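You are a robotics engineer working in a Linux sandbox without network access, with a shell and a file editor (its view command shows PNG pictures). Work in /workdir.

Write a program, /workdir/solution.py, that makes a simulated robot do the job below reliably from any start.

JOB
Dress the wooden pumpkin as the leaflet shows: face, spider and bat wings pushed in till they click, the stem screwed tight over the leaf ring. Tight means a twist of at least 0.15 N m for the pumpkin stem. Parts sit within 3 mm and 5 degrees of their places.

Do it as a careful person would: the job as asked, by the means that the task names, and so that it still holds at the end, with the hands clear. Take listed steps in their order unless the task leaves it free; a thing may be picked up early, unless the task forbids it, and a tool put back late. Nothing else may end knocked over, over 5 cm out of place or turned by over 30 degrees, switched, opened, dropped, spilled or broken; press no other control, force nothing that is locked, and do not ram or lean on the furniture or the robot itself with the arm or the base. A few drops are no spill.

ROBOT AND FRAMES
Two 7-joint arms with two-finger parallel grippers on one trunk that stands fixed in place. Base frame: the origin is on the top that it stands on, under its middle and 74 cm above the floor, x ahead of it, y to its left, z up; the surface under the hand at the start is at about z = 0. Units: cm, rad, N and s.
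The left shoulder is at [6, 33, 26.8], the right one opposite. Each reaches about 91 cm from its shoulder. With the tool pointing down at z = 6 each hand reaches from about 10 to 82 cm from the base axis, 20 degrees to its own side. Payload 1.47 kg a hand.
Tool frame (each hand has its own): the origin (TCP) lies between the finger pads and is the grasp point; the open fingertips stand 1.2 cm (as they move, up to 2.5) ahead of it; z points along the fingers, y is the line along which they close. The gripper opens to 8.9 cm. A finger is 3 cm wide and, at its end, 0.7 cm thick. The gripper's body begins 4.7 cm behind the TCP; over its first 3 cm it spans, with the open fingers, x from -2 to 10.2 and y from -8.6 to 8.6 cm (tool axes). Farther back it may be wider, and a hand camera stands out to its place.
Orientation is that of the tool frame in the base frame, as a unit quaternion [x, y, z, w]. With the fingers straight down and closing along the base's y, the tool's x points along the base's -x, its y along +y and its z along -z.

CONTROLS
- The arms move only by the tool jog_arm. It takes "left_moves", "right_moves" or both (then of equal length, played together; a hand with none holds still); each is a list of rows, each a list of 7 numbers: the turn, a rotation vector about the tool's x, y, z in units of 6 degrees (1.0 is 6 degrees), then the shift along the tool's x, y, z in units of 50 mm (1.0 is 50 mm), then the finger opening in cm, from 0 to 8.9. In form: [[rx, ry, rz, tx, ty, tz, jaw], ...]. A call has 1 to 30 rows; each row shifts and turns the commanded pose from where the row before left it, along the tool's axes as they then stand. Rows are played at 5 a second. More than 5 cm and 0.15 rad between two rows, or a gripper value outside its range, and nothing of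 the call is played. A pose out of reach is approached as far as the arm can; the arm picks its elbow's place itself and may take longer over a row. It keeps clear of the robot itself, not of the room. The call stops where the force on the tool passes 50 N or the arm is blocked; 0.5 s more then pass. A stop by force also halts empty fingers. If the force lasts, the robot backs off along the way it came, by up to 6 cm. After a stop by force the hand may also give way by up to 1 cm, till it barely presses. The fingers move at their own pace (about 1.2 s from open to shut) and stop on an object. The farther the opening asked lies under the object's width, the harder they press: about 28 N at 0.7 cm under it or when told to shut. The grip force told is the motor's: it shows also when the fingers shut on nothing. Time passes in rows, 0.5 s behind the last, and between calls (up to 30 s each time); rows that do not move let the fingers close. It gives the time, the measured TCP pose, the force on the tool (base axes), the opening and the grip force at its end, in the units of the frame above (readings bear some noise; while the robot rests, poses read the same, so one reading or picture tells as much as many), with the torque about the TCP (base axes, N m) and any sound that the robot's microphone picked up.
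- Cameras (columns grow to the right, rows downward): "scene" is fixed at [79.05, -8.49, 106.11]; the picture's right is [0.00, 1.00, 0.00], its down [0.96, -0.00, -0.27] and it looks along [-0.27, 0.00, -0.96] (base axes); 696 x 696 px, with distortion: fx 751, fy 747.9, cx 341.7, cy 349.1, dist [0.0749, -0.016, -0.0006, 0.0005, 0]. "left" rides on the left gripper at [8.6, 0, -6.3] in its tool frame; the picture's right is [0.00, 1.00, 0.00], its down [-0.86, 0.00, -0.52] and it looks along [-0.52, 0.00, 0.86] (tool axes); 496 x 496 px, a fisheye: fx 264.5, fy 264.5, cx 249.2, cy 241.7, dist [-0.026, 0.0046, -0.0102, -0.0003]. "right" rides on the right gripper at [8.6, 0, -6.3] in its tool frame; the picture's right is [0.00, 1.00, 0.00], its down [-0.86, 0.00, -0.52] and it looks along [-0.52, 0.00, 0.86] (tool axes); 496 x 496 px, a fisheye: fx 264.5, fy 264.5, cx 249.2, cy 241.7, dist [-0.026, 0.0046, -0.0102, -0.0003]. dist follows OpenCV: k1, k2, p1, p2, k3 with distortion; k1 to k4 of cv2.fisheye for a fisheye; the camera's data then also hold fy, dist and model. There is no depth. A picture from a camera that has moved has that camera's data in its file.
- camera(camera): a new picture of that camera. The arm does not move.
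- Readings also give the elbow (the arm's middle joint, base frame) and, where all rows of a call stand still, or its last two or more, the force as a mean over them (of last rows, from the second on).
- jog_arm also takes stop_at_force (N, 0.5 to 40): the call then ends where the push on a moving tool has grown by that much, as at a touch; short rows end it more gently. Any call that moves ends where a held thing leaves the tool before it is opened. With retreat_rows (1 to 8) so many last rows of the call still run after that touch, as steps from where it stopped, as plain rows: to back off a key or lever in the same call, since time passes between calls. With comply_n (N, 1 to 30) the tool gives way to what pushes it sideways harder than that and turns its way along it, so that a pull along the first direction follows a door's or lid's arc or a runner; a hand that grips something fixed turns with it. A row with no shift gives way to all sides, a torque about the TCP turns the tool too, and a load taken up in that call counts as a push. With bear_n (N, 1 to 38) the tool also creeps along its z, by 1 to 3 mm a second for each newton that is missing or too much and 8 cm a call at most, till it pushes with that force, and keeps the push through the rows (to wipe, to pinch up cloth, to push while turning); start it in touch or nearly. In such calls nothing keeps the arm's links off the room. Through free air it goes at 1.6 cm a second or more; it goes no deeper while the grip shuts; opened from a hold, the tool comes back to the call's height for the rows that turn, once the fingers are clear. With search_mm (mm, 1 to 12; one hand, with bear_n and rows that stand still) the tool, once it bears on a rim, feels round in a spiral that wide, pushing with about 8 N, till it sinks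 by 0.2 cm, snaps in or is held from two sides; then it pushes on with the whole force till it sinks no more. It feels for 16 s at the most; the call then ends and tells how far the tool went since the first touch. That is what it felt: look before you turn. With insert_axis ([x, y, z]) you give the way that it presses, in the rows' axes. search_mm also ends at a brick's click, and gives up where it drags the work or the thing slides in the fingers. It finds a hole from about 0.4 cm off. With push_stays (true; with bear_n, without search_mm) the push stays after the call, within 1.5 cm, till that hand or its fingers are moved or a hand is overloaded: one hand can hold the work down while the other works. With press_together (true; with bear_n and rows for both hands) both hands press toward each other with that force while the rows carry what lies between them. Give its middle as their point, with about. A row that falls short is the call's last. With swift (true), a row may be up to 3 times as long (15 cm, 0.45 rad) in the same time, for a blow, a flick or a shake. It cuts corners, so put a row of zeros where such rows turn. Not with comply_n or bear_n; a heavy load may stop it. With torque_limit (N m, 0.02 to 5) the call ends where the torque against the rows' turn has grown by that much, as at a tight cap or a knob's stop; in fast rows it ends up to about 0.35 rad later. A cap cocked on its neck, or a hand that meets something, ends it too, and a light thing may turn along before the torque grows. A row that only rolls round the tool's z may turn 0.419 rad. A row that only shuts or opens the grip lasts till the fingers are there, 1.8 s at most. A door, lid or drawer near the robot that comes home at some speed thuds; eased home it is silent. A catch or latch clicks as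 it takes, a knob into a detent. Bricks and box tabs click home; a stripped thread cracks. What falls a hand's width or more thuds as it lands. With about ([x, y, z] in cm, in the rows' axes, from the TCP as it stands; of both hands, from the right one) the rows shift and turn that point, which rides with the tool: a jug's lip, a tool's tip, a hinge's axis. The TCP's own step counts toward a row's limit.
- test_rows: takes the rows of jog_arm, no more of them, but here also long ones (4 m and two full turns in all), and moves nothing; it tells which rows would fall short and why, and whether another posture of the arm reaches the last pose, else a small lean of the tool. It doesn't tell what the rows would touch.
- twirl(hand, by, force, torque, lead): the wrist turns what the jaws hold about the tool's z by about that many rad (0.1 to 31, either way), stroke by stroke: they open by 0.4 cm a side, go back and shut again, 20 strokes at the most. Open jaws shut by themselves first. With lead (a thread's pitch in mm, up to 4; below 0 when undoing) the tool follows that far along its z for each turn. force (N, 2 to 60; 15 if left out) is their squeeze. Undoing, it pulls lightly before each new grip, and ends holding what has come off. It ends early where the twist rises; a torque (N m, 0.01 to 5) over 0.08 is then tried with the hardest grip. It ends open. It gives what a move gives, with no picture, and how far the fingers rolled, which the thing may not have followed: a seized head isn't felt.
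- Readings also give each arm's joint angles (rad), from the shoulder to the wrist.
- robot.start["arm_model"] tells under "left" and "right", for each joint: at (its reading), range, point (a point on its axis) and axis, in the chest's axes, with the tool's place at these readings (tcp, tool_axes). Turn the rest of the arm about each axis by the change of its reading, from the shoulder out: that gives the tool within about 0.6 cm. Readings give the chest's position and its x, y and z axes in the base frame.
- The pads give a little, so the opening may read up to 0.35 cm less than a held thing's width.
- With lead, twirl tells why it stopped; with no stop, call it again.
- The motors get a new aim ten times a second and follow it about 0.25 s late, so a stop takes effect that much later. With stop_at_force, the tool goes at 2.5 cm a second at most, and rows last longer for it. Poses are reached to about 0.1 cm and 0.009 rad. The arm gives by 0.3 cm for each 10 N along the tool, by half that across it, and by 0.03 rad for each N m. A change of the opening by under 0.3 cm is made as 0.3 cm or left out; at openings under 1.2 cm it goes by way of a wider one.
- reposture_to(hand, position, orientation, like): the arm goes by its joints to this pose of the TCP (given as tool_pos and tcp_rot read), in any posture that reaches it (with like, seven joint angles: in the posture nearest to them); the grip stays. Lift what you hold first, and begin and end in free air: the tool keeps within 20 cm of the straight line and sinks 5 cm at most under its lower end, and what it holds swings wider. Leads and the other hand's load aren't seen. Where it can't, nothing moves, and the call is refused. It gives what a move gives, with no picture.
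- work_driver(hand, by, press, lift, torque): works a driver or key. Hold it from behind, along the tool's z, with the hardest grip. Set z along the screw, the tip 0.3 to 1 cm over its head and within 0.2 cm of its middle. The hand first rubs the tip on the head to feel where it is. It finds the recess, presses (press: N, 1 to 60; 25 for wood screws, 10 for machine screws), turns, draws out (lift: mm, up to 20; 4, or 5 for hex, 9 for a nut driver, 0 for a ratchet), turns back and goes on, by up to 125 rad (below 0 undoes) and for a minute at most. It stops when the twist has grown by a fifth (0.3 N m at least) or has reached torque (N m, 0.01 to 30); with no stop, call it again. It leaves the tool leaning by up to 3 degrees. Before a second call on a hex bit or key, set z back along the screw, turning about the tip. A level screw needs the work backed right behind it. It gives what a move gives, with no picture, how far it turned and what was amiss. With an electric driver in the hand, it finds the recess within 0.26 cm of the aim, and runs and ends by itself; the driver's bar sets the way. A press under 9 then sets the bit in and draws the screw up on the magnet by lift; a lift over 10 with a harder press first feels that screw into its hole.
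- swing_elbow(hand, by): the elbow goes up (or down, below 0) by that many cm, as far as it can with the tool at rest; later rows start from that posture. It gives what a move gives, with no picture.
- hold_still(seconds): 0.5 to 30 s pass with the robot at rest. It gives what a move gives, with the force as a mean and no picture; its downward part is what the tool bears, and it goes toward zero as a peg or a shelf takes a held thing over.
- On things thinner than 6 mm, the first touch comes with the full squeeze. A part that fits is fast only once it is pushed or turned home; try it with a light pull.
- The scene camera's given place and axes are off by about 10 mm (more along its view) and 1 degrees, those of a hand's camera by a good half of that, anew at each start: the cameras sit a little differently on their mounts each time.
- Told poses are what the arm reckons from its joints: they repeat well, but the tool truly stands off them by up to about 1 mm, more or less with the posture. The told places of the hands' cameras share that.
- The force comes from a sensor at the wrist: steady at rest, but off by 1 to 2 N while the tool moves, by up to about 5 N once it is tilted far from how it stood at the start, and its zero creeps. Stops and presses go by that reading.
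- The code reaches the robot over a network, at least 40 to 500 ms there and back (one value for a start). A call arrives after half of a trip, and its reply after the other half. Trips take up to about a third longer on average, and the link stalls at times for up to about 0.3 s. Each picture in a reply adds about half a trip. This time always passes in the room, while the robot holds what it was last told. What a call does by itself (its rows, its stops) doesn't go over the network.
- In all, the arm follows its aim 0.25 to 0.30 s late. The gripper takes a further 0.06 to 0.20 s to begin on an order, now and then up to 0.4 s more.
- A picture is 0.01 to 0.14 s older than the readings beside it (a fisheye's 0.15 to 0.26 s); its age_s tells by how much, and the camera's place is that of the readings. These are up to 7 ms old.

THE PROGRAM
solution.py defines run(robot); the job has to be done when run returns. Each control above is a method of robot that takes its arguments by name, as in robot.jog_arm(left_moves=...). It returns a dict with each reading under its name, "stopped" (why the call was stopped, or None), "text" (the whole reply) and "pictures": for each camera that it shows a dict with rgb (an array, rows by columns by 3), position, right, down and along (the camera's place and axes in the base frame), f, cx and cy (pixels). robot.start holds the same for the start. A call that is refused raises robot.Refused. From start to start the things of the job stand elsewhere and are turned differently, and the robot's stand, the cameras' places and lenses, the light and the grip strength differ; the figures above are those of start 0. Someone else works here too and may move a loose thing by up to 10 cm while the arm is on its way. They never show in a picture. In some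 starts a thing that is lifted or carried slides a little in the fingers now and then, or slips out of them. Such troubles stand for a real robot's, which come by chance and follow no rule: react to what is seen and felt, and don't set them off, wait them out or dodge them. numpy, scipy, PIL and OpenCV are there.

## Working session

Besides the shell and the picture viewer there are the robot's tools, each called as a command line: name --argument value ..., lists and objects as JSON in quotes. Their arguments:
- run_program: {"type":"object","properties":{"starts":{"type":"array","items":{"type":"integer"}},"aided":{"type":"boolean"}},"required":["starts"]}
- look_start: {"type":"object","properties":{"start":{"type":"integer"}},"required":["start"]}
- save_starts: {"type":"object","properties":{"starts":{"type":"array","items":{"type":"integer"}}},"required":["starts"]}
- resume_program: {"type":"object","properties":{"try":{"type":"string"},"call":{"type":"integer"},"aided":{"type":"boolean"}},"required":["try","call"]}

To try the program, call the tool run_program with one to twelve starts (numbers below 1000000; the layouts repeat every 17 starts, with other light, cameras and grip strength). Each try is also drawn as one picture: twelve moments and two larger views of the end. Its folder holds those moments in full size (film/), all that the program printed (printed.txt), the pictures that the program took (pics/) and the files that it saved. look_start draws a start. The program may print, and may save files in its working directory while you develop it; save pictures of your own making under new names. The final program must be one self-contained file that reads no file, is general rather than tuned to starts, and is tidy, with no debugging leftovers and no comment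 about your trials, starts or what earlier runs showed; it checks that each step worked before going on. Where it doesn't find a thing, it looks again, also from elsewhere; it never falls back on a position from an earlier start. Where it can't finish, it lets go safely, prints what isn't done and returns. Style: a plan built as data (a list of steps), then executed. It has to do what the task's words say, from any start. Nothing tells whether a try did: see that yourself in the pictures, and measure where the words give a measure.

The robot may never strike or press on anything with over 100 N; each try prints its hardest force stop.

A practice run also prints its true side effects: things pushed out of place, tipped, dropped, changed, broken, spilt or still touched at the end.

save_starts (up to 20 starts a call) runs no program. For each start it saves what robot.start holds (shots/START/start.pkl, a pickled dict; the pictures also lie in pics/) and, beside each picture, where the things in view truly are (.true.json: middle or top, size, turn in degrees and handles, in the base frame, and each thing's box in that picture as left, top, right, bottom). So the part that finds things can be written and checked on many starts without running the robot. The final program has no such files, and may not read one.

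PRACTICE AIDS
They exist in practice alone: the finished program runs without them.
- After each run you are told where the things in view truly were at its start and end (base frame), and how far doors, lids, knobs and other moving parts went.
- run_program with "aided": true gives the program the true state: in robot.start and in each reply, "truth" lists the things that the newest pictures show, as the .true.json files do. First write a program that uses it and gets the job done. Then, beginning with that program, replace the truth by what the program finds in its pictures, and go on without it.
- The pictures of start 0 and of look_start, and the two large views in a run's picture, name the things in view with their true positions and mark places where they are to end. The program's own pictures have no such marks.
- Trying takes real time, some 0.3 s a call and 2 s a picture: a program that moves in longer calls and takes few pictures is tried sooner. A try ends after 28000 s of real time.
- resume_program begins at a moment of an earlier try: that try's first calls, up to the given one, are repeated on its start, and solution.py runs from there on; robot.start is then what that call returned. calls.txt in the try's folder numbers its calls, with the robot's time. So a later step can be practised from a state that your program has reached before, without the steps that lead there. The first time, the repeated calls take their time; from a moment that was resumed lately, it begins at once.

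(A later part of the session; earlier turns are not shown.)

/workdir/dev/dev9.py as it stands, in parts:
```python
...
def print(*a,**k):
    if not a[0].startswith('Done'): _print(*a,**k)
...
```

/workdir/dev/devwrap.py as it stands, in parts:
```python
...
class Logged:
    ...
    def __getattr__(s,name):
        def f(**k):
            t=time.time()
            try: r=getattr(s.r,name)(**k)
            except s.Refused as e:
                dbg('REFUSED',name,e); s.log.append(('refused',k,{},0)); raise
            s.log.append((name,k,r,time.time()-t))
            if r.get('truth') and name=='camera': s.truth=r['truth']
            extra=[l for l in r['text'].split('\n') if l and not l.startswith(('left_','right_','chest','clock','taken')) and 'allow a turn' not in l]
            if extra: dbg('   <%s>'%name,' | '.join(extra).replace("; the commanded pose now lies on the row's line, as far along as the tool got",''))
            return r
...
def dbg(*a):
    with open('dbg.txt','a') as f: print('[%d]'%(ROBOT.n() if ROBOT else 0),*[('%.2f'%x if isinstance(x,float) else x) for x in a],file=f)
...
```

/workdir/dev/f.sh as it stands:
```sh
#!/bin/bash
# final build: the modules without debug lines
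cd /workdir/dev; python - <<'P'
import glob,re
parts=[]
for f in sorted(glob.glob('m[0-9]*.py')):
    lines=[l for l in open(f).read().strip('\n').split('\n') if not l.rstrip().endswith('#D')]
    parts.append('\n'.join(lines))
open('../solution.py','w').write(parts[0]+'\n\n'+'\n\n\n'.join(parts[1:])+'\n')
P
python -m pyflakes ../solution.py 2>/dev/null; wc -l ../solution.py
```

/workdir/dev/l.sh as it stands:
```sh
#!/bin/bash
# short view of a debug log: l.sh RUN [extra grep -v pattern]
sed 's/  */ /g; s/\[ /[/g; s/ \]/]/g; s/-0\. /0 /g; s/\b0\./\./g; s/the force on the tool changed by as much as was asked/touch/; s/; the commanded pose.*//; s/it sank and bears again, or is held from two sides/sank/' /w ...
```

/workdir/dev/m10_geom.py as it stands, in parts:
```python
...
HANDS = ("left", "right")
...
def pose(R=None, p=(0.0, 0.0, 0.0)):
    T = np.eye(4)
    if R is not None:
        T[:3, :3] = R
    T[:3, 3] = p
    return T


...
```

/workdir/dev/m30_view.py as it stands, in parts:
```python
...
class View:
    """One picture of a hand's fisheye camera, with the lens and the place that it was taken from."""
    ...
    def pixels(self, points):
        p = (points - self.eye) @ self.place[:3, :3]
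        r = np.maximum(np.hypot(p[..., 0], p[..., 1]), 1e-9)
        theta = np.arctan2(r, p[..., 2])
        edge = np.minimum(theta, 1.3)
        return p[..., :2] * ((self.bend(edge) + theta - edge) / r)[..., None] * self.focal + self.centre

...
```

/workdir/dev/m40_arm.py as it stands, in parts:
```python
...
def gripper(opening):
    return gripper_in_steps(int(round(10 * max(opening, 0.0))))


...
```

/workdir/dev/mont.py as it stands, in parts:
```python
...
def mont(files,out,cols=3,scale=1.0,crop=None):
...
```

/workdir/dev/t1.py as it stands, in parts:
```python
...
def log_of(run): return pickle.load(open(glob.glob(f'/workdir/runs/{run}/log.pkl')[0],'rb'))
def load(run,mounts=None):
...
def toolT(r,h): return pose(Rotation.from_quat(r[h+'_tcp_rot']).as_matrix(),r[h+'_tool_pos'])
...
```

```bash
cd /workdir; W=170 dev/l.sh 021_start21 'follow\|ways\|identify' | sed -n '/===== 4/,$p' | head -70
```

```text
[356] ===== 4 lay_on leaf ring t 661 real 1373
[357] <reposture_to> stops so far: 1, the hardest at 50 N
[358] <jog_arm> stops so far: 1, the hardest at 50 N
[359] <reposture_to> stops so far: 1, the hardest at 50 N
[361] <reposture_to> stops so far: 1, the hardest at 50 N
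[362] pick left 1.59 1.56 fit True pass False 5.64 7.04 [. 0 -1.] lean 0 ERR [.03 -.05 .01] tilt 0/0 yaw -87/93
[363] <jog_arm> stops so far: 1, the hardest at 50 N
[364] <reposture_to> stops so far: 1, the hardest at 50 N
[366] <jog_arm> stops so far: 1, the hardest at 50 N
[368] <jog_arm> stops so far: 1, the hardest at 50 N
[369] <jog_arm> stops so far: 1, the hardest at 50 N
[369] grasp left 5.64 5.47
[370] <jog_arm> stops so far: 1, the hardest at 50 N
[371] load ring .76 340.08 1 [-.06 . -.03 -.08 -.16 -.25] ERR [-.09 -.12 -.01] tilt 0/0 yaw -87/93
[372] <reposture_to> stops so far: 1, the hardest at 50 N
[373] <jog_arm> stops so far: 1, the hardest at 50 N
[374] <reposture_to> stops so far: 1, the hardest at 50 N
[376] pumpkin .43 460.76 7 [.03 .23 .01 .3 .59 -6.09] [45.18 1.95 . .03 .06 31.95] TRUE [45.1, 2.0, 7.1] 32.0 0
[377] <jog_arm> stops so far: 1, the hardest at 50 N
[378] <jog_arm> stops so far: 1, the hardest at 50 N
[378] grasp right 1.00 .96
[379] <jog_arm> stops so far: 1, the hardest at 50 N
[380] <jog_arm> stops so far: 1, the hardest at 50 N
[381] <jog_arm> stops so far: 1, the hardest at 50 N
[382] <jog_arm> stops so far: 1, the hardest at 50 N
[383] <jog_arm> stops so far: 1, the hardest at 50 N
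[384] <jog_arm> stops so far: 1, the hardest at 50 N
[385] <reposture_to> stops so far: 1, the hardest at 50 N
[386] pumpkin .55 713.39 7 [.06 .14 .01 -.05 -.08 3.] [45.26 2.09 .02 -.05 -.01 -2.93] TRUE [45.1, 2.1, 7.1] -3.0 0
[387] <jog_arm> stops so far: 1, the hardest at 50 N
[388] pumpkin .52 1310.64 7 [-.01 -.01 .01 -.02 0 -.02] [45.24 2.08 .03 -.07 -.01 -2.95] TRUE [45.1, 2.1, 7.1] -3.0 0
[389] <jog_arm> stops so far: 1, the hardest at 50 N
[390] <jog_arm> stops so far: 1, the hardest at 50 N
[390] grasp right 2.38 .00
[390] SETBACK the right hand missed the nose attempt lay_on bring_over_stud steady
[391] <hold_still> stops so far: 1, the hardest at 50 N
[392] <jog_arm> stops so far: 1, the hardest at 50 N
[393] <jog_arm> stops so far: 1, the hardest at 50 N
[394] <reposture_to> stops so far: 1, the hardest at 50 N
[395] <jog_arm> stops so far: 1, the hardest at 50 N
[396] load ring .77 338.63 1 [-.01 -.01 .01 -.01 .4 .4] ERR [-.14 -.06 .08] tilt 0/0 yaw -75/105
[397] <reposture_to> stops so far: 1, the hardest at 50 N
[398] <jog_arm> stops so far: 1, the hardest at 50 N
[399] <reposture_to> stops so far: 1, the hardest at 50 N
[400] pumpkin .56 712.52 7 [-.06 .08 -.02 .01 -.02 -.75] [45.19 2.16 .01 -.07 -.03 -3.7] TRUE [45.1, 2.1, 7.1] -4.0 0
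[401] <jog_arm> stops so far: 1, the hardest at 50 N
[402] pumpkin .52 1308.08 7 [.01 -.02 .02 -.04 -.02 -.1] [45.2 2.14 .03 -.1 -.04 -3.79] TRUE [45.1, 2.1, 7.1] -4.0 0
[403] <jog_arm> stops so far: 1, the hardest at 50 N
[404] <jog_arm> stops so far: 1, the hardest at 50 N
[404] grasp right 2.38 .00
[404] SETBACK the right hand missed the nose attempt lay_on bring_over_stud steady
[405] <hold_still> stops so far: 1, the hardest at 50 N
[406] <jog_arm> stops so far: 1, the hardest at 50 N
[407] <jog_arm> stops so far: 1, the hardest at 50 N
[408] <reposture_to> stops so far: 1, the hardest at 50 N
[409] <jog_arm> stops so far: 1, the hardest at 50 N
[410] <reposture_to> stops so far: 1, the hardest at 50 N
[411] <jog_arm> stops so far: 1, the hardest at 50 N
[412] <jog_arm> stops so far: 1, the hardest at 50 N
[413] <jog_arm> stops so far: 1, the hardest at 50 N
[414] <jog_arm> stops so far: 1, the hardest at 50 N
[415] <reposture_to> stops so far: 1, the hardest at 50 N
[417] <reposture_to> stops so far: 1, the hardest at 50 N
[418] pick left 1.60 1.56 fit True pass False 5.64 7.04 [. 0 -1.] lean 0 ERR [-.02 -.02 -.] tilt 0/0 yaw -20/100
[419] <jog_arm> stops so far: 1, the hardest at 50 N
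[420] <reposture_to> stops so far: 1, the hardest at 50 N
[422] <jog_arm> stops so far: 1, the hardest at 50 N
[424] <jog_arm> stops so far: 1, the hardest at 50 N
[425] <jog_arm> stops so far: 1, the hardest at 50 N
[425] grasp left 5.64 5.47
```

View /workdir/runs/021_start20/film.png

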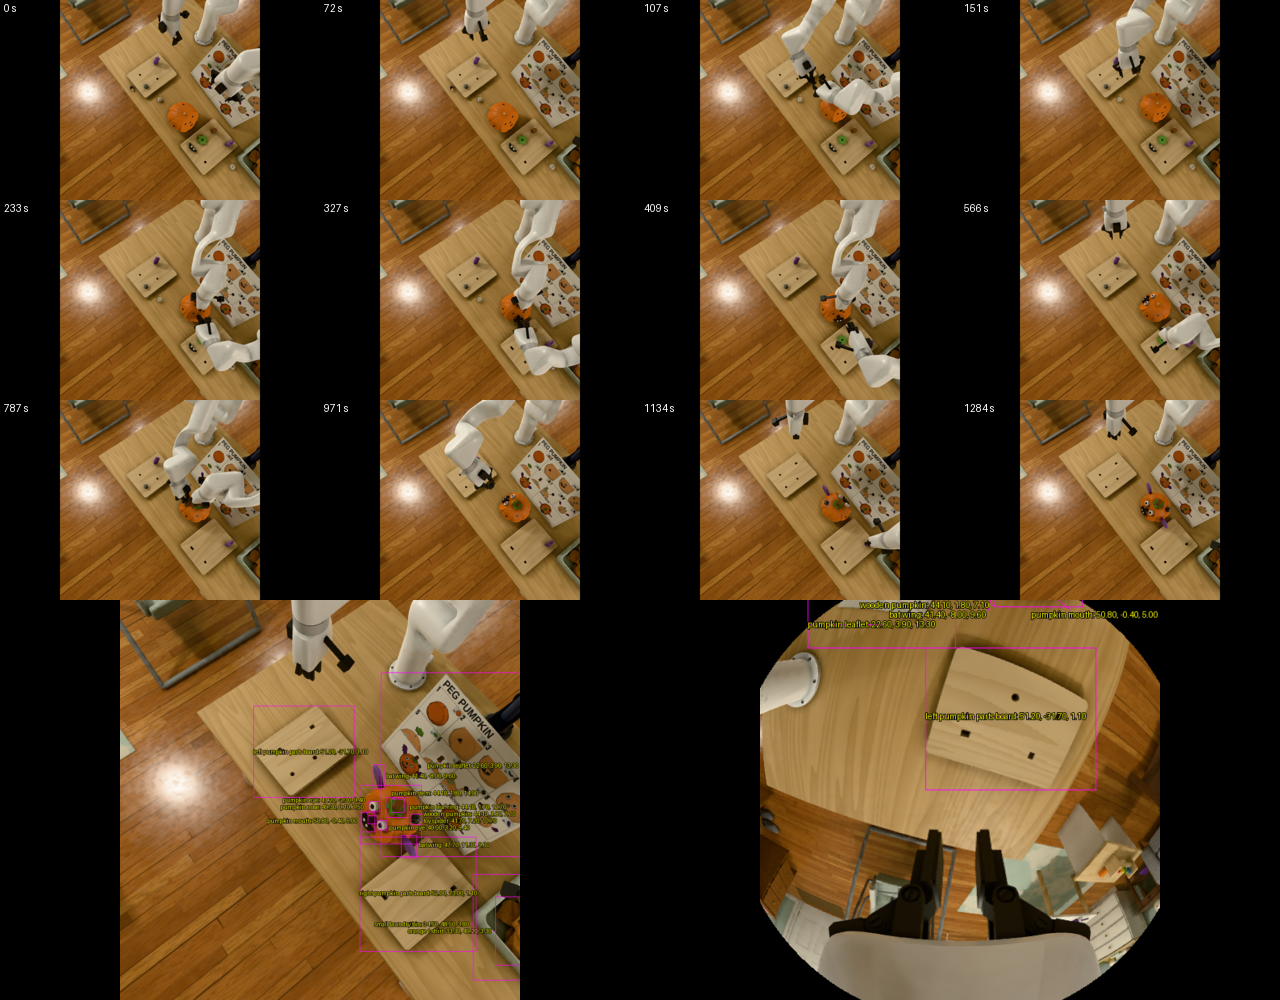

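```bash
cd /workdir && cat > dev/l.sh <<'E'
#!/bin/bash
# short view of a debug log: l.sh RUN [extra grep -v pattern]
sed 's/\( | \)\?stops so far: [0-9]*, the hardest at [0-9]* N//; s/  */ /g; s/\[ /[/g; s/ \]/]/g; s/-0\. /0 /g; s/\b0\./\./g; s/the force on the tool changed by as much as was asked/touch/; s/; the commanded pose.*//; s/it sank and bears again, or is held from two sides/sank/' /workdir/runs/$1/dbg.txt | grep -v "> *\$\|\] press ${P:-}\|identify [a-z]*\$${2:+\\|$2}" | cut -c1-${W:-150}
E
sed -i "s/'clock','taken'/'clock','taken','stops so'/" dev/devwrap.py
W=170 dev/l.sh 021_start21 'follow\|ways\|identify' | sed -n '1,/===== 1/p' | head -70
```

```text
[0] ===== 0 push_in nose t 0 real 0
[11] mount left [-.3 .19 -.32 -.29 .09 -.5] .78
[20] mount right [.09 .25 .09 -.36 -.19 .4] .82
[20] survey leaflet [23.03 1.76 .] bin [34.61 58.39 .03] pumpkin [45.16 1.91 .03] board [51.63 -19.71 .] board [52.48 34.07 .] nose [66.66 -28.68 .9] mouth [61.23 30.03 2
[25] pick right 4.63 4.44 fit False pass True .96 1.66 [. -.97 .26] lean 14 ERR [.09 0 .1] tilt 90/90 yaw -18/-17
[32] grasp right .96 .99
[34] load nose .46 186.83 27 [-.14 -.04 .06 .05 -9.44 .19] ERR [.16 .09 .33] tilt 100/95 yaw -18/-18
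[34] meeting 1.21 [47. -14. 15.] [. -.7 -.72] [. .94 -.34]
[36] REFUSED reposture_to it found no way there; nothing moved
[37] REFUSED reposture_to it found no way there; nothing moved
[42] load nose .48 307.73 27 [-.27 . .28 .16 -2.1 -.08] ERR [.12 -.23 .01] tilt 46/44 yaw -180/-180
[45] load nose .45 368.19 27 [.01 .01 .01 -.03 -.39 .12] ERR [.14 -.24 .02] tilt 47/44 yaw -180/-180
[47] grasp left 2.38 2.40
[51] load nose .80 314.79 1 [-.18 -.01 -.05 .26 -1.69 .08] ERR [0 .06 -.04] tilt 45/44 yaw -180/-180
[53] load nose .82 164.47 1 [-.02 0 . .09 .77 .01] ERR [. .06 -.05] tilt 46/44 yaw -180/-180
[59] pumpkin .68 375.56 7 [.03 -.01 -.03 .01 .07 -.18] [45.15 1.89 .01 .11 -.04 -97.05] TRUE [45.2, 1.9, 7.1] -97.0 0
[61] grasp right 1.00 .96
[67] load nose .53 267.20 1 [.08 .09 -.14 -.46 -2.8 .19] ERR [.06 .09 .09] tilt 55/55 yaw 164/158
[67] pumpkin .61 469.72 7 [.04 -.03 -.01 0 -.11 3.13] [45.12 1.92 0 .02 -.09 168.48] TRUE [45.1, 1.8, 7.1] 169.0 0
[70] load nose .59 295.83 1 [.02 .03 -.01 -.36 -.3 .2] ERR [.03 .1 .05] tilt 57/57 yaw 168/163
[70] pumpkin .60 926.39 7 [.01 -.03 0 -.06 .01 -.02] [45.11 1.95 0 -.01 -.18 168.46] TRUE [45.1, 1.8, 7.1] 169.0 0
[73] load nose .49 287.33 27 [-.03 .01 .05 -.15 1.78 .3] ERR [. .13 .12] tilt 60/58 yaw 168/163
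[73] pumpkin .60 1361.48 7 [.01 -.03 . -.05 -.05 -.01] [45.11 1.98 0 .05 -.26 168.45] TRUE [45.1, 1.8, 7.1] 169.0 0
[75] <jog_arm> stopped in row 8 (left hand): touch
[75] slide 1.35 [.2 .7 -.8]
[76] <jog_arm> the left tool went since the first touch: [-.43, -.39, -.13]
[76] searched [.22 .07 .72 .33 .15 .11] [2.36 7.77 2.27]
[120] in nose False ERR [-8.2 -8.82 6.84] tilt 58/90 yaw 168/116
[122] ===== 1 push_in mouth t 256 real 542
```

```bash
cd /workdir && sed -n '/^\[75\]/,/^\[122\]/p' runs/021_start21/dbg.txt | sed 's/  */ /g' | cut -c1-200 | awk 'NR<=22 || NR%3==0'; cat dev/t1.py | head -60; cat dev/mont.py
```

```text
[75] <jog_arm> stopped in row 8 (left hand): the force on the tool changed by as much as was asked
[75] slide 1.35 [ 0.2 0.7 -0.8]
[76] <jog_arm> the left tool went since the first touch: [-0.43, -0.39, -0.13]
[76] searched [0.22 0.07 0.72 0.33 0.15 0.11] [2.36 7.77 2.27]
[76] press 7.58 [-0.9 -0.97 -7.62]
[77] press 9.88 [ 1.7 1.47 -9.84]
[78] press 11.73 [ 0.76 1.98 -11.73]
[79] press 12.49 [ -0.11 0.72 -12.51]
[80] press 13.41 [ -0.37 0.88 -13.44]
[81] press 13.90 [ -1.31 -0.63 -13.96]
[82] press 13.43 [ -2.05 0.74 -13.53]
[83] press 13.13 [ -2.09 -0.99 -13.21]
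[84] press 12.57 [ -3.32 -0.17 -12.71]
[85] press 13.72 [ -1.73 0.55 -13.8 ]
[86] press 17.26 [ 0.62 0.85 -17.26]
[92] press 0.12 [ 0.03 -0.05 -0.12]
[93] press 0.12 [ 0.09 -0.11 -0.12]
[94] press 0.10 [ 0.2 0. -0.1]
[95] press 0.14 [ 0.31 -0.07 -0.14]
[96] press 0.10 [ 0.31 -0.1 -0.1 ]
[97] press 0.13 [ 0.27 -0.14 -0.13]
[98] press 1.13 [ 0.34 0.18 -1.13]
[100] press 4.97 [-0.22 -0.64 -4.97]
[103] press 13.59 [ 1.32 3.56 -13.59]
[106] press 19.64 [ 1.56 2.48 -19.64]
[109] press 27.06 [ 1.64 2.18 -27.06]
[112] press 31.26 [ 0.89 0.77 -31.26]
[115] press 37.86 [ 2.88 3.28 -37.86]
[122] ===== 1 push_in mouth t 256 real 542
import os; os.environ["OMP_NUM_THREADS"]=os.environ["OPENBLAS_NUM_THREADS"]="1"
import pickle,glob,sys,os,json
for f in sorted(glob.glob('/workdir/dev/m[0-9]*.py'))+['/workdir/dev/truth.py']: exec(compile(open(f).read(),f,'exec'))
from mont import mont
np.set_printoptions(precision=2,suppress=True,linewidth=170)
def dbg(*a): print(*['%.2f'%x if isinstance(x,float) else x for x in a])
def p6(T): return np.r_[T[:3,3],np.degrees(turn_vector(T))]
def log_of(run): return pickle.load(open(glob.glob(f'/workdir/runs/{run}/log.pkl')[0],'rb'))
def load(run,mounts=None):
    out=[];last=None;extra=[]
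    for i,(n,k,r,t) in enumerate(log_of(run)):
        if n=='camera':
            c=k['camera']
            if c=='scene': extra=r.get('truth') or []; continue
            v=View(r['pictures'][c],mounts[c] if mounts else MOUNT); v.cam=c; v.truth=(r.get('truth') or [])+extra; extra=[]; v.last=last; v.n=i; v.opening=last[c+'_grip_width']
            v.covers=[(gripper(last[h+'_grip_width']),v.tool if h==c else toolT(last,h)) for h in HANDS]
            out.append(v)
        elif 'left_tool_pos' in r: last=r
    return out
def cal(s):
    M=pickle.load(open('/workdir/dev/mounts.pkl','rb'))
    return load(sv(s),{h:M[s,h] for h in HANDS})
def all_truth(V): return list({(t['name'],tuple(t['centre'])):t for v in V for t in v.truth}.values())
def sv(s): return '01[89]_start%d'%s
def ortho(v,T,xr,yr,ppc=40,grid=1.0,gamma=0.6):
    xs=np.arange(xr[0],xr[1],1/ppc); ys=np.arange(yr[1],yr[0],-1/ppc)
    P=np.stack([*np.meshgrid(xs,ys),np.zeros((len(ys),len(xs)))],-1)
    u=v.pixels(apply(T,P)).astype(np.float32)
    im=cv2.remap(v.rgb,u[...,0],u[...,1],cv2.INTER_CUBIC)
    im=(255*(im/255.)**gamma).astype(np.uint8); o=im.copy()
    for x in np.arange(np.ceil(xr[0]),xr[1],grid):
        c=int(round((x-xr[0])*ppc)); cv2.line(o,(c,0),(c,9999),(255,0,0) if x==0 else (0,255,255),1)
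    for y in np.arange(np.ceil(yr[0]),yr[1],grid):
        c=int(round((yr[1]-y)*ppc)); cv2.line(o,(0,c),(9999,c),(255,0,0) if y==0 else (0,255,255),1)
    return cv2.addWeighted(im,.6,o,.4,0)
def toolT(r,h): return pose(Rotation.from_quat(r[h+'_tcp_rot']).as_matrix(),r[h+'_tool_pos'])
def show(v,items,size=300,covers=(),skip=(),half=None,centre=None):
    """items: list of (shape,T)"""
    s,T=items[0]; c=v.pixels(apply(T,s.middle if centre is None else centre))
    if half is None: half=1.25*s.radius/np.linalg.norm(apply(T,s.middle)-v.eye)*v.focal[0]
    k=size/2/half; A=np.array([[k,0,size/2-k*c[0]],[0,k,size/2-k*c[1]]])
    im=cv2.warpAffine((255*(v.rgb/255.)**.7).astype(np.uint8),A,(size,size),flags=cv2.INTER_CUBIC)
    for s,T in items:
        l=outline(s,T,v,covers,skip)
        if not len(l.points): continue
        n,px,off,tr=find_edges(l,T,v,3)
        for p,t,o in zip(v.pixels(apply(T,l.points)),tr,off):
            q=np.round(A@[*p,1]).astype(int)
            cv2.rectangle(im,tuple(q),tuple(q+[1,0]),(0,255,0) if t>.5 and abs(o)<1 else (255,0,0),-1)
    return im
def tune(build,p0,cases,steps,rounds=3,**kw):
    """cases: list of [views,T,spread]; fits shape parameters"""
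    p=np.array(p0,float)
    for it in range(rounds):
        s=build(p); data=[]
        for c in cases:
            f=fit_outline(s,c[1],c[0],c[2],**kw); c[3:]=[f]
            for v in c[0]:
                l=outline(s,f.pose,v,(),kw.get('skip',()))
                if len(l.points): data.append((c,v,f.pose,l,*find_edges(l,f.pose,v,4 if it<rounds-1 else 2)))
import sys
from PIL import Image
def mont(files,out,cols=3,scale=1.0,crop=None):
    ims=[Image.open(f).convert('RGB') if isinstance(f,str) else Image.fromarray(f) for f in files]
    if crop: ims=[i.crop(crop) for i in ims]
    ims=[i.resize((int(i.width*scale),int(i.height*scale)),Image.LANCZOS) for i in ims]
    w=max(i.width for i in ims); h=max(i.height for i in ims)
    cols=min(cols,len(ims))
    M=Image.new('RGB',(w*cols,h*((len(ims)+cols-1)//cols)))
    for k,i in enumerate(ims): M.paste(i,((k%cols)*w,(k//cols)*h))
    M.save(out)
if __name__=='__main__':
    mont(sys.argv[4:],sys.argv[1],int(sys.argv[2]),float(sys.argv[3]))
```

```bash
cd /workdir/dev && cat > t2.py <<'E'
from t1 import *
def pics(run):
    """pictures of a dev run by call number"""
    S=pickle.load(open(f'/workdir/runs/{run}/states.pkl','rb')); M=S[max(S)]['mount']
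    out={};last=None;n=min(k for k in S if True) if False else 0
    L=log_of(run)
    n0=int(open(f'/workdir/runs/{run}/dbg.txt').readline().split(']')[0][1:]); n=n0
    for name,k,r,t in L:
        if name not in('start','refused'): n+=1
        if name=='camera':
            c=k['camera']
            if c=='scene': out[n]=r; continue
            v=View(r['pictures'][c],M[c]); v.cam=c; v.truth=r.get('truth') or []; v.last=last; v.n=n; v.opening=last[c+'_grip_width']
            v.covers=[(gripper(last[h+'_grip_width']),v.tool if h==c else toolT(last,h)) for h in HANDS]
            out[n]=v
        elif 'left_tool_pos' in r: last=r
    return out,S
def crop(v,point,radius=4,size=320,gamma=.7):
    point=np.asarray(point,float); c=v.pixels(point); half=radius/np.linalg.norm(point-v.eye)*v.focal[0]
    k=size/2/half; A=np.array([[k,0,size/2-k*c[0]],[0,k,size/2-k*c[1]]])
    im=cv2.warpAffine((255*(v.rgb/255.)**gamma).astype(np.uint8),A,(size,size),flags=cv2.INTER_CUBIC)
    cv2.putText(im,f'{v.n} {v.cam}',(3,14),0,.5,(0,255,255),1); return im
def tcp_of(v,hand): return np.array(v.last[hand+'_tool_pos'])
E
python - <<'E'
from t2 import *
P,S=pics('021_start21')
ns=[n for n in P if 33<=n<=121]
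print(ns)
ims=[crop(P[n],tcp_of(P[n],'right' if n<46 else 'left')) for n in (34,44,45,50,51,53,66,67,72,73,120)]
mont(ims,'/tmp/o.png',4)
for n in (53,67,73,120): print(n,[t for t in P[n].truth if 'nose' in t['name']])
E
```

```text
[34, 41, 42, 44, 45, 50, 51, 53, 58, 59, 66, 67, 69, 70, 72, 73, 120]
53 [{'name': 'pumpkin nose', 'centre': [47.1, -15.9, 12.7], 'size': [2.4, 1.8, 3.0], 'yaw': -180.0, 'tilt': 44, 'foot_top_z': [11.0, 14.4]}]
67 [{'name': 'pumpkin nose', 'centre': [48.4, 14.5, 12.2], 'size': [2.4, 1.8, 3.0], 'yaw': 158.0, 'tilt': 55, 'foot_top_z': [10.4, 14.0]}]
73 [{'name': 'pumpkin nose', 'centre': [46.6, 9.3, 8.8], 'size': [2.4, 1.8, 3.0], 'yaw': 163.0, 'tilt': 58, 'foot_top_z': [7.1, 10.6]}]
120 [{'name': 'pumpkin nose', 'centre': [54.4, 16.1, 0.7], 'size': [2.4, 1.8, 3.0], 'yaw': 116.0, 'tilt': 90, 'foot_top_z': [-0.7, 2.2]}]
```

View /tmp/o.png

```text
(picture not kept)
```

```bash
cd /workdir/dev && cat >> t2.py <<'E'
def calls(run,a,b,keys=('grip_width','grasp_force')):
    n=int(open(f'/workdir/runs/{run}/dbg.txt').readline().split(']')[0][1:])
    for name,k,r,t in log_of(run):
        if name not in('start','refused'): n+=1
        if a<=n<=b and 'left_tool_pos' in r:
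            print(n,name[:9],k.get('hand') or [x[0] for x in k if x.endswith('moves')],'t%.0f'%r['clock'],*[[r[h+'_'+x] for h in HANDS] for x in keys],(r['stopped'] or '')[:60])
E
python - <<'E'
from t2 import *
calls('021_start21',46,88)
E
```

```text
46 jog_arm ['l'] t120 [3.76, 0.99] [0.0, 24.9] 
47 jog_arm ['l'] t122 [2.4, 0.99] [25.0, 24.6] 
48 jog_arm ['r'] t123 [2.4, 1.89] [24.9, 0.0] 
49 jog_arm ['r'] t125 [2.4, 1.89] [24.8, 0.1] 
52 reposture right t129 [2.4, 1.89] [25.2, 0.0] 
54 reposture left t132 [2.37, 1.89] [24.5, 0.1] 
55 reposture left t133 [2.37, 1.89] [24.9, 0.1] 
56 jog_arm ['r'] t135 [2.37, 3.01] [24.3, 0.0] 
57 reposture right t138 [2.37, 3.01] [24.8, 0.1] 
60 jog_arm ['r'] t143 [2.37, 3.01] [25.0, 0.0] 
61 jog_arm ['r'] t145 [2.37, 0.96] [25.1, 25.0] 
62 jog_arm ['r'] t146 [2.37, 0.96] [25.0, 24.8] 
63 jog_arm ['r'] t150 [2.37, 0.96] [25.4, 25.2] 
64 jog_arm ['r'] t151 [2.37, 0.96] [24.7, 24.6] 
65 jog_arm ['r'] t158 [2.37, 0.96] [24.6, 25.0] 
68 jog_arm ['l'] t162 [2.37, 0.96] [24.6, 24.8] 
71 jog_arm ['l'] t166 [2.37, 0.96] [24.9, 25.2] 
74 jog_arm ['l'] t171 [2.37, 0.96] [24.9, 25.0] 
75 jog_arm ['l'] t174 [2.21, 0.96] [25.1, 24.9] stopped in row 8 (left hand): the force on the tool changed 
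76 jog_arm ['l'] t191 [2.21, 0.96] [25.6, 25.1] 
77 jog_arm ['l'] t192 [2.21, 0.96] [24.9, 25.4] 
78 jog_arm ['l'] t194 [2.21, 0.96] [24.8, 25.4] 
79 jog_arm ['l'] t195 [2.21, 0.96] [25.1, 24.8] 
80 jog_arm ['l'] t196 [2.21, 0.96] [25.0, 24.7] 
81 jog_arm ['l'] t198 [2.21, 0.96] [24.5, 24.8] 
82 jog_arm ['l'] t199 [2.21, 0.96] [24.5, 25.1] 
83 jog_arm ['l'] t201 [2.21, 0.96] [25.2, 25.0] 
84 jog_arm ['l'] t202 [2.21, 0.96] [24.8, 24.3] 
85 jog_arm ['l'] t203 [2.21, 0.96] [24.5, 25.0] 
86 jog_arm ['l'] t205 [2.21, 0.96] [25.3, 24.9] 
87 jog_arm ['l'] t206 [2.21, 0.96] [24.8, 25.2] 
88 jog_arm ['l'] t207 [3.07, 0.96] [0.1, 25.0] 
```

```bash
cd /workdir && W=170 dev/l.sh 021_start17 'follow\|ways\|identify' | sed -n '/===== 4/,$p' | head -48
```

```text
[285] ===== 4 lay_on leaf ring t 532 real 1012
[291] pick left 1.59 1.56 fit True pass False 5.64 7.04 [. 0 -1.] lean 0 ERR [-.11 .09 -.02] tilt 0/0 yaw -30/90
[298] grasp left 5.64 5.48
[300] load ring .81 364.88 1 [-.01 0 .01 -.24 -.66 .15] ERR [-.05 .13 .05] tilt 0/0 yaw -30/90
[305] pumpkin .72 383.92 1 [.07 .09 .05 -.06 -.11 .18] [52.35 -3.6 0 .01 -.08 159.34] TRUE [52.5, -3.7, 7.1] 159.0 0
[307] grasp right 1.00 .97
[315] pumpkin .75 649.68 1 [.12 -.4 -.01 -.01 -.05 -4.14] [52.47 -4. -.02 .04 -.05 -3.69] TRUE [52.4, -3.6, 7.1] -4.0 0
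[317] pumpkin .75 1225.29 1 [. -.03 . -.06 -.02 -.14] [52.46 -4.03 -.02 -.02 -.07 -3.83] TRUE [52.4, -3.6, 7.1] -4.0 0
[319] grasp right 2.38 2.40
[320] <reposture_to> | stopped (right hand): the held thing left the tool
[320] SETBACK the left arm was stopped on its way attempt lay_on bring_over_stud stand_by go travel
[326] load ring .73 358.12 1 [. .01 0 .07 .69 -.11] ERR [-.16 .08 .05] tilt 0/1 yaw 84/-156
[330] pumpkin .72 626.12 1 [.17 .23 .02 .05 .02 7.05] [52.65 -3.81 0 .03 -.05 3.22] TRUE [52.6, -3.4, 7.1] 3.0 0
[332] pumpkin .74 1184.74 1 [0 .05 -.01 .11 .02 .16] [52.65 -3.76 -.01 .14 -.02 3.38] TRUE [52.6, -3.4, 7.1] 3.0 0
[334] grasp right 2.38 2.40
[337] load ring .73 360.39 1 [-.01 -.01 .01 -.05 -.82 .03] ERR [-.18 .1 .05] tilt 1/1 yaw 63/-176
[337] pumpkin .62 978.65 7 [.04 .57 -.01 -.08 .14 5.67] [52.65 -3.19 -.02 .05 .11 9.05] TRUE [52.8, -3.2, 7.1] 9.0 0
[340] load ring .59 364.39 1 [-.01 0 .01 -.19 -.09 .03] ERR [-.13 .05 .01] tilt 0/0 yaw 69/-171
[340] pumpkin .60 1982.73 7 [0 .02 -.02 .02 -.01 .02] [52.65 -3.17 -.04 .07 .1 9.07] TRUE [52.8, -3.2, 7.1] 9.0 0
[343] load ring .64 365.33 1 [0 . .01 -.11 . .02] ERR [-.15 .1 .05] tilt 0/0 yaw 69/-171
[343] pumpkin .58 3009.19 7 [0 .02 0 .13 -.06 .01] [52.64 -3.15 -.04 .2 .05 9.08] TRUE [52.8, -3.2, 7.1] 9.0 0
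[345] slide .05 [-1.3 1.3 3.5]
[349] ===== 5 start_thread stem t 645 real 1201
[355] pick left -.22 -.23 fit True pass False 2.50 3.90 [. 0 -1.] lean 0 ERR [-.11 .08 -.06] tilt 0/0 yaw -87/90
[362] grasp left 2.50 2.59
[364] load stem .40 211.43 27 [-.04 .01 -.04 .43 2.75 -.05] ERR [-.08 .01 -.11] tilt 3/0 yaw -88/90
[368] pumpkin .68 629.26 7 [.14 -.45 .02 -.2 .01 1.11] [52.86 -3.57 -.02 .01 .04 10.19] TRUE [52.8, -3.1, 7.1] 10.0 0
[370] pumpkin .71 1174.12 1 [.02 -.04 .01 -.08 -.02 -.24] [52.89 -3.6 -.01 -.07 .01 9.95] TRUE [52.8, -3.1, 7.1] 10.0 0
[372] <jog_arm> | stopped in row 1 (right hand): the held thing left the tool
[372] grasp right 2.38 .00
[372] SETBACK the right hand missed the nose attempt start_thread bring_over_stud steady
[378] load stem .43 213.15 27 [-.01 . . .14 .95 -.02] ERR [-.13 .04 -.09] tilt 4/1 yaw -90/88
[382] pumpkin .73 556.90 1 [.05 .14 .02 .07 .06 2.08] [52.91 -3.46 . 0 .08 12.03] TRUE [52.8, -3.0, 7.1] 11.0 0
[384] pumpkin .72 1081.09 1 [.02 .01 -.02 .07 -.02 -.09] [52.93 -3.44 -.01 .07 .06 11.93] TRUE [52.8, -3.0, 7.1] 11.0 0
[386] <jog_arm> | stopped in row 1 (right hand): the held thing left the tool
[386] grasp right 2.38 .00
[386] SETBACK the right hand missed the nose attempt start_thread bring_over_stud steady
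[400] pick left -.18 -.21 fit True pass False 2.50 3.90 [. 0 -1.] lean 1 ERR [-.04 .09 -.04] tilt 1/0 yaw -28/45
[407] grasp left 2.50 2.59
[409] load stem .41 210.40 27 [-.03 0 -.04 -.16 2.66 -.01] ERR [-.15 .11 -.04] tilt 4/1 yaw -22/45
[413] pumpkin .73 583.82 1 [.06 .11 .01 -.09 -.01 3.12] [52.96 -3.32 . -.01 .04 15.05] TRUE [52.9, -2.9, 7.1] 14.0 0
[415] pumpkin .72 1119.94 1 [.05 .02 -.01 .06 -.04 -.42] [53. -3.29 -.01 .05 .01 14.63] TRUE [52.9, -2.9, 7.1] 14.0 0
[417] <jog_arm> | stopped in row 1 (right hand): the held thing left the tool
[417] grasp right 2.38 .00
[417] SETBACK the right hand missed the nose attempt start_thread bring_over_stud steady
[423] load stem .68 177.76 1 [.05 -.01 .05 .3 .14 -.04] ERR [-.19 .06 -.13] tilt 3/2 yaw 75/147
[427] pumpkin .76 582.56 1 [.14 .13 .01 -.04 . 4.36] [53.11 -3.13 0 .01 . 18.99] TRUE [53.0, -2.7, 7.1] 19.0 0
[429] pumpkin .78 1130.77 1 [.02 .01 -.01 .02 . -.04] [53.12 -3.12 -.01 .03 .01 18.95] TRUE [53.0, -2.7, 7.1] 19.0 0
```

```bash
cd /workdir; W=135 dev/l.sh 021_start19 'follow\|ways\|identify\|\] pumpkin\|\] load' | sed -n '/===== 4/,$p' | head -120
```

```text
[222] ===== 4 lay_on leaf ring t 405 real 795
[228] pick left 1.58 1.56 fit True pass False 5.64 7.04 [. . -1.] lean 0 ERR [.04 .05 -.03] tilt 0/0 yaw -150/90
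[235] grasp left 5.64 5.48
[245] grasp right 2.38 .00
[245] SETBACK the right hand missed the nose attempt lay_on bring_over_stud steady
[259] grasp right 2.38 2.41
[270] slide .05 [-.9 .8 2.8]
[274] ===== 5 start_thread stem t 496 real 956
[280] pick left -.22 -.23 fit True pass False 2.50 3.90 [. . -1.] lean 0 ERR [.07 .07 -.05] tilt 0/0 yaw -86/90
[287] grasp left 2.50 2.49
[297] grasp right 2.38 .00
[297] SETBACK the right hand missed the nose attempt start_thread bring_over_stud steady
[311] grasp right 2.38 2.41
[314] SETBACK the stem has slid in the fingers attempt start_thread bring_over_stud line_up
[322] <jog_arm> stopped in row 10 (left hand): touch
[334] pick left 1.87 1.82 fit False pass True 2.50 3.90 [-.97 -.26 .] lean 6 ERR [.05 .11 .03] tilt 90/92 yaw -26/-29
[341] grasp left 2.50 2.67
[343] meeting .67 [47. -14. 15.] [. .92 -.39] [0 -.42 -.91]
[354] grasp right 2.50 2.44
[368] grasp left 1.00 .96
[380] grasp left 2.38 2.41
[391] <jog_arm> stopped in row 5 (right hand): touch
[391] touch 1.08 [-1.8 .2 .1]
[392] <jog_arm> the right tool went since the first touch: [.06, -.02, .0]
[392] searched [-.04 .17 1.06 .19 -.5 .14] [.41 -.99 6.04]
[393] turned .85 [2.8 1.3 5.9]
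[394] pull .85 [3.34 1.37 3.8]
[395] pull .85 [3.63 1.33 2.72]
[396] pull .85 [3.77 1.48 1.49]
[397] pull .85 [3.35 2.12 .24]
[398] pull .83 [3.83 2.34 -2.02]
[399] pull .85 [4.15 2.82 -3.51]
[402] ===== 6 tighten stem t 713 real 1338
[406] <twirl> fingers rolled: 6.283 | strokes: 3
[407] <twirl> fingers rolled: 6.283 | strokes: 3
[408] <twirl> | stopped: the force on the tool passed its limit at 50 N (the readings are from after the stop)
[409] <twirl> | fingers rolled: .035 | strokes: 2 | stopped: the twist at the wrist rose to the torque asked for
[413] tight ('TRUE [57.1, 7.4, 14.9] -61.0 0', 'TRUE [57.1, 7.5, 12.7] -9.0 0', 'TRUE [57.1, 7.3, 7.1] 172.0 0')
[413] ===== 7 push_in spider t 806 real 1564
[419] pick right 4.82 4.61 fit False pass True .98 2.38 [-1. . .] lean 3 ERR [-.06 .01 -.01] tilt 90/90 yaw -166/103
[426] grasp right .98 .99
[428] meeting 3.20 [47. 14. 15.] [. -.92 -.39] [.04 .33 -.94]
[439] grasp left 2.58 2.55
[452] grasp right 2.50 2.73
[456] <jog_arm> | stopped in row 30 (right hand): the arm was blocked (hand on something outside)
[466] <jog_arm> | stopped in row 7 (left hand): touch
[466] slide 1.42 [-.6 -.2 .2]
[467] <jog_arm> the left tool went since the first touch: [-.04, -.82, -1.13] | heard: snap | stopped in row 10 (left hand): sank
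[467] searched [-.01 . .03 .79 .41 .04] [-1.04 2.43 4.04]
[472] in spider True ERR [.07 .01 -.01] tilt 38/38 yaw -179/-176
[474] ===== 8 push_in left wing t 903 real 1804
[480] pick left -.07 -.47 fit True pass False 1.20 2.60 [. 0 -1.] lean 0 ERR [-.07 .03 .01] tilt 0/0 yaw 91/90
[488] grasp left 1.20 1.19
[498] grasp right 2.50 2.64
[504] SETBACK the pumpkin is not where it was attempt push_in line_up check_pumpkin lose
[507] <jog_arm> | stopped in row 3 (right hand): the held thing left the tool
[530] grasp right 2.50 2.81
[544] <jog_arm> | stopped in row 7 (left hand): touch
[544] slide 1.43 [-.1 .4 .2]
[545] <jog_arm> the left tool went since the first touch: [-.25, -1.22, -.72] | stopped in row 10 (left hand): sank
[545] searched [.06 -.28 .01 -1.32 .38 -.52] [.15 4.89 2.84]
[551] <jog_arm> heard: snap
[556] in left wing True ERR [.17 .05 -.03] tilt 65/65 yaw 173/173
[558] ===== 9 push_in right wing t 1054 real 2167
[565] pick left .52 .14 fit True pass False 1.20 2.60 [. -.26 -.97] lean 15 ERR [.02 .07 .02] tilt 0/0 yaw 90/90
[572] grasp left 1.20 1.19
[581] grasp right 2.50 2.73
[595] <jog_arm> | stopped in row 8 (left hand): touch
[595] slide 1.27 [-.5 .2 .2]
[596] <jog_arm> the left tool went since the first touch: [.0, -1.21, -.45] | stopped in row 10 (left hand): sank
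[596] searched [-.01 .19 .02 -.31 .69 .33] [-1.38 3.39 3.23]
[603] <jog_arm> heard: snap
[608] in right wing True ERR [.1 .12 .08] tilt 65/65 yaw -175/-175
[610] <jog_arm> | stopped in row 4 (right hand): the held thing left the tool
[611] ===== 10 tighten stem t 1152 real 2489
[619] grasp left 1.20 1.19
[623] <twirl> | fingers rolled: 1.1 | strokes: 3 | stopped: the twist at the wrist rose to the torque asked for
[627] tight ('TRUE [56.9, 8.3, 14.9] 38.0 0', 'TRUE [56.8, 8.2, 12.7] 99.0 0', 'TRUE [57.0, 8.3, 7.1] -85.0 0')
[627] ===== 11 park left t 1190 real 2561
[629] ===== 12 park right t 1195 real 2564
```

```bash
cd /workdir && W=135 dev/l.sh 021_start20 'follow\|ways\|identify\|\] pumpkin\|\] load\|\] pull\|\] meeting' | sed -n '/===== 5/,$p' | head -100
```

```text
[358] ===== 5 start_thread stem t 617 real 1199
[365] pick left -.21 -.22 fit True pass False 2.50 3.90 [. . -1.] lean 0 ERR [.1 .08 -.06] tilt 0/0 yaw -20/90
[372] grasp left 2.50 2.55
[383] grasp right 2.38 2.40
[394] <jog_arm> stopped in row 6 (left hand): touch
[394] touch 1.02 [. . .9]
[395] <jog_arm> the left tool went since the first touch: [.13, .03, -.08]
[395] searched [-.13 -.06 .95 .49 -.43 -.19] [-1.81 -1.31 5.92]
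[396] turned .72 [-4.1 -1.1 2.5]
[403] ===== 6 tighten stem t 704 real 1375
[408] <twirl> fingers rolled: 6.283 | strokes: 4
[409] <twirl> fingers rolled: 6.283 | strokes: 4
[410] <twirl> fingers rolled: 1.972 | strokes: 3 | stopped: the twist at the wrist rose to the torque asked for
[414] tight ('TRUE [44.7, 2.1, 14.9] -103.0 0', 'TRUE [44.8, 2.0, 12.7] 69.0 0', 'TRUE [44.7, 2.2, 7.1] 9.0 0')
[414] ===== 7 push_in spider t 792 real 1585
[420] pick right 2.36 2.32 fit True pass False 2.58 3.98 [. 0 -1.] lean 0 ERR [.02 .05 -.04] tilt 0/0 yaw 102/102
[427] grasp right 2.58 2.60
[439] grasp left .98 1.00
[451] <jog_arm> right hand out of reach, approached as far as the arm can: row 15 (row 15: joint 7 at its end (1 is at the shoulder); s
[454] <jog_arm> right hand out of reach, approached as far as the arm can: row 1 (row 1: joint 7 at its end (1 is at the shoulder); sho
[455] grasp right 2.58 .00
[455] SETBACK the right hand missed the spider attempt push_in fetch hand_over
[467] <jog_arm> right hand out of reach, approached as far as the arm can: row 16 (row 16: joint 7 at its end (1 is at the shoulder); s
[470] <jog_arm> right hand out of reach, approached as far as the arm can: row 1 (row 1: joint 7 at its end (1 is at the shoulder); sho
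[471] grasp right 2.58 .00
[471] SETBACK the right hand missed the spider attempt push_in fetch hand_over
[486] pick left 4.34 3.97 fit False pass True .98 2.38 [. . 1.] lean 25 ERR [.13 .12 -.01] tilt 155/151 yaw -106/73
[493] grasp left .98 1.00
[502] <jog_arm> right hand out of reach, approached as far as the arm can: row 16 (row 16: joint 7 at its end (1 is at the shoulder); s
[505] <jog_arm> right hand out of reach, approached as far as the arm can: row 1 (row 1: joint 7 at its end (1 is at the shoulder); sho
[506] grasp right 2.58 .00
[506] SETBACK the right hand missed the spider attempt push_in fetch hand_over
[522] grasp right 2.58 2.60
[535] grasp left 2.50 2.80
[549] <jog_arm> stopped in row 8 (right hand): touch
[549] slide 1.35 [-.6 .4 -.5]
[550] <jog_arm> the right tool went since the first touch: [-.53, .6, -1.14] | heard: snap | stopped in row 10 (right hand): sank
[550] searched [-.03 -.07 -.04 .27 .35 -.36] [.65 -1.82 2.9]
[555] in spider True ERR [.11 . .02] tilt 38/38 yaw 41/43
[557] ===== 8 push_in left wing t 1020 real 2068
[563] pick right .46 .14 fit True pass False 1.20 2.60 [. -.26 -.97] lean 15 ERR [0 .04 -.11] tilt 0/0 yaw 92/91
[570] grasp right 1.20 1.20
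[579] grasp left 2.50 2.75
[590] <jog_arm> stopped in row 6 (right hand): touch
[590] slide 1.36 [-1. .6 -.9]
[591] <jog_arm> the right tool went since the first touch: [.1, .12, .09]
[591] searched [.06 .06 .09 -1.3 .24 -.41] [-2.38 -6.42 1.9]
[600] <jog_arm> stopped in row 6 (right hand): touch
[607] <jog_arm> heard: snap
[611] in left wing True ERR [-.12 .07 -.04] tilt 65/65 yaw -2/-1
[613] ===== 9 push_in right wing t 1127 real 2609
[620] pick right .65 .15 fit True pass False 1.20 2.60 [. -.26 -.97] lean 15 ERR [.06 .09 .02] tilt 1/0 yaw 91/90
[629] grasp right 1.20 1.20
[639] grasp left 2.50 2.80
[653] <jog_arm> stopped in row 14 (right hand): touch
[653] slide .32 [-1.7 -.3 -1.6]
[657] <jog_arm> heard: snap
[662] in right wing True ERR [.05 .07 -.04] tilt 65/65 yaw -17/-17
[664] <jog_arm> stopped in row 3 (left hand): the held thing left the tool
[665] ===== 10 tighten stem t 1238 real 2948
[672] grasp right 1.20 1.20
[676] <twirl> fingers rolled: .192 | strokes: 2 | stopped: the twist at the wrist rose to the torque asked for
[680] tight ('TRUE [44.1, 1.8, 14.9] -41.0 0', 'TRUE [44.1, 1.7, 12.7] 132.0 0', 'TRUE [44.1, 1.8, 7.1] 72.0 0')
[680] ===== 11 park left t 1277 real 3028
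[681] ===== 12 park right t 1280 real 3030
```

```bash
cd /workdir/dev
grep -h "passed its limit" ../runs/021_*/dbg.txt | cut -c1-200; python - <<'E'
from t2 import *
calls('021_start19',399,412,('tool_pos','contact_force','grip_width'))
L=[l for l in log_of('021_start19') if l[0]!='refused']
for n in (406,407,408,409): print(n,L[n][2]['right_moment'],L[n][2]['left_moment'])
calls('021_start20',444,455,('joint angles',))
print(L[0][2]['arm_model']['right']['range'])
E
```

```text
[64]    <jog_arm> stops so far: 1, the hardest at 50 N | stopped in row 1 (left hand): the force on the tool passed its limit at 50 N (the readings are from after the stop); the commanded pose is now 
[147]    <jog_arm> stops so far: 2, the hardest at 50 N | stopped in row 1 (left hand): the force on the tool passed its limit at 50 N (the readings are from after the stop); the commanded pose is now
[230]    <jog_arm> stops so far: 3, the hardest at 50 N | stopped in row 1 (left hand): the force on the tool passed its limit at 50 N (the readings are from after the stop); the commanded pose is now
[408]    <twirl> stops so far: 1, the hardest at 50 N | stopped: the force on the tool passed its limit at 50 N (the readings are from after the stop); the commanded pose is now the measured one | fin
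[334]    <jog_arm> stops so far: 1, the hardest at 50 N | stopped in row 1 (left hand): the force on the tool passed its limit at 50 N (the readings are from after the stop); the commanded pose is now
399 jog_arm ['r'] t708 [[58.23, 15.46, 9.42], [57.44, 7.39, 18.15]] [[-1.1, -1.9, 1.4], [4.2, 3.4, -4.3]] [2.41, 2.41] 
400 jog_arm ['r'] t709 [[58.23, 15.46, 9.42], [57.44, 7.38, 18.16]] [[-1.3, -2.2, 1.9], [4.1, 3.8, -3.3]] [2.41, 2.41] 
401 jog_arm ['r'] t712 [[58.25, 15.49, 9.38], [57.49, 7.43, 18.14]] [[-0.2, -1.8, 0.6], [-0.1, 0.8, -0.4]] [2.41, 3.28] 
402 jog_arm ['r'] t713 [[58.25, 15.49, 9.38], [57.24, 7.38, 21.22]] [[-0.1, -1.4, 0.6], [0.5, 0.4, -0.6]] [2.41, 3.28] 
403 jog_arm ['r'] t714 [[58.25, 15.49, 9.38], [57.24, 7.37, 21.2]] [[0.2, -1.4, 0.4], [0.3, 0.3, -0.6]] [2.41, 4.0] 
404 reposture right t715 [[58.25, 15.49, 9.38], [57.39, 7.39, 21.51]] [[-0.2, -1.3, 0.5], [-0.4, 0.8, -0.4]] [2.41, 4.0] 
405 jog_arm ['r'] t717 [[58.25, 15.49, 9.38], [57.49, 7.27, 17.62]] [[-0.1, -1.5, 0.2], [0.0, 0.3, -0.1]] [2.41, 4.0] 
406 twirl right t746 [[58.25, 15.52, 9.38], [57.47, 7.4, 17.43]] [[0.5, -0.4, 0.4], [0.2, 0.7, -0.2]] [2.41, 3.71] 
407 twirl right t774 [[58.25, 15.52, 9.38], [57.45, 7.42, 17.18]] [[0.1, -0.1, 0.5], [0.1, 0.8, -0.4]] [2.41, 3.68] 
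408 twirl right t790 [[58.26, 15.59, 9.37], [57.48, 7.42, 17.19]] [[0.9, 1.1, 0.1], [-1.4, 0.5, 2.0]] [2.41, 2.44] the force on the tool passed its limit at 50 N (the readings
409 twirl right t802 [[58.25, 15.55, 9.38], [57.34, 7.25, 17.12]] [[0.4, 1.6, 0.1], [-0.3, 0.5, -0.3]] [2.41, 3.68] the twist at the wrist rose to the torque asked for
410 jog_arm ['r'] t803 [[58.25, 15.55, 9.38], [57.29, 7.25, 22.13]] [[0.7, 1.9, 0.1], [-0.1, 0.4, -0.4]] [2.41, 3.68] 
411 jog_arm ['l'] t805 [[58.23, 15.53, 9.37], [57.3, 7.25, 22.11]] [[-0.2, -0.1, 0.0], [-0.3, 0.5, -0.2]] [3.28, 3.68] 
412 jog_arm ['l'] t806 [[58.54, 17.89, 13.78], [57.3, 7.25, 22.11]] [[-0.3, -0.2, 0.1], [0.0, 0.8, -0.1]] [3.28, 3.68] 
406 [-0.09, 0.02, 0.01] [0.04, 0.0, -0.04]
407 [-0.11, 0.01, 0.0] [0.05, -0.04, -0.02]
408 [-0.16, -0.02, 0.04] [0.08, -0.09, -0.02]
409 [-0.07, -0.06, 0.0] [0.09, -0.07, 0.04]
444 reposture right t836 [[0.106, 0.323, 0.117, 2.297, 1.745, 1.442, -1.843], [-0.072, -0.351, -0.023, 2.15, -0.009, 1.34, 0.508]] 
446 jog_arm ['r'] t838 [[0.106, 0.323, 0.117, 2.297, 1.745, 1.442, -1.843], [-0.072, -0.349, -0.023, 2.149, -0.009, 1.34, 0.506]] 
447 reposture left t840 [[0.023, 0.307, 0.045, 2.278, 1.539, 1.532, -1.466], [-0.072, -0.349, -0.023, 2.149, -0.009, 1.34, 0.508]] 
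448 reposture right t843 [[0.023, 0.307, 0.045, 2.278, 1.539, 1.531, -1.468], [0.021, 0.291, 0.044, 2.327, 1.62, 1.529, 1.307]] 
451 jog_arm ['r'] t847 [[0.023, 0.307, 0.045, 2.278, 1.539, 1.531, -1.468], [0.04, 0.291, 0.098, 2.297, 1.641, 1.461, 3.061]] 
454 jog_arm ['r'] t849 [[0.023, 0.307, 0.045, 2.278, 1.539, 1.531, -1.468], [0.04, 0.291, 0.096, 2.297, 1.641, 1.459, 3.06]] 
455 jog_arm ['r'] t850 [[0.023, 0.307, 0.045, 2.278, 1.539, 1.531, -1.468], [0.04, 0.291, 0.096, 2.297, 1.641, 1.461, 3.06]] 
[[-3.05433, 3.05433], [-2.02458, 2.05949], [-3.05433, 3.05433], [-0.05236, 3.15905], [-3.05433, 3.05433], [-1.65806, 3.10669], [-3.05433, 3.05433]]
```

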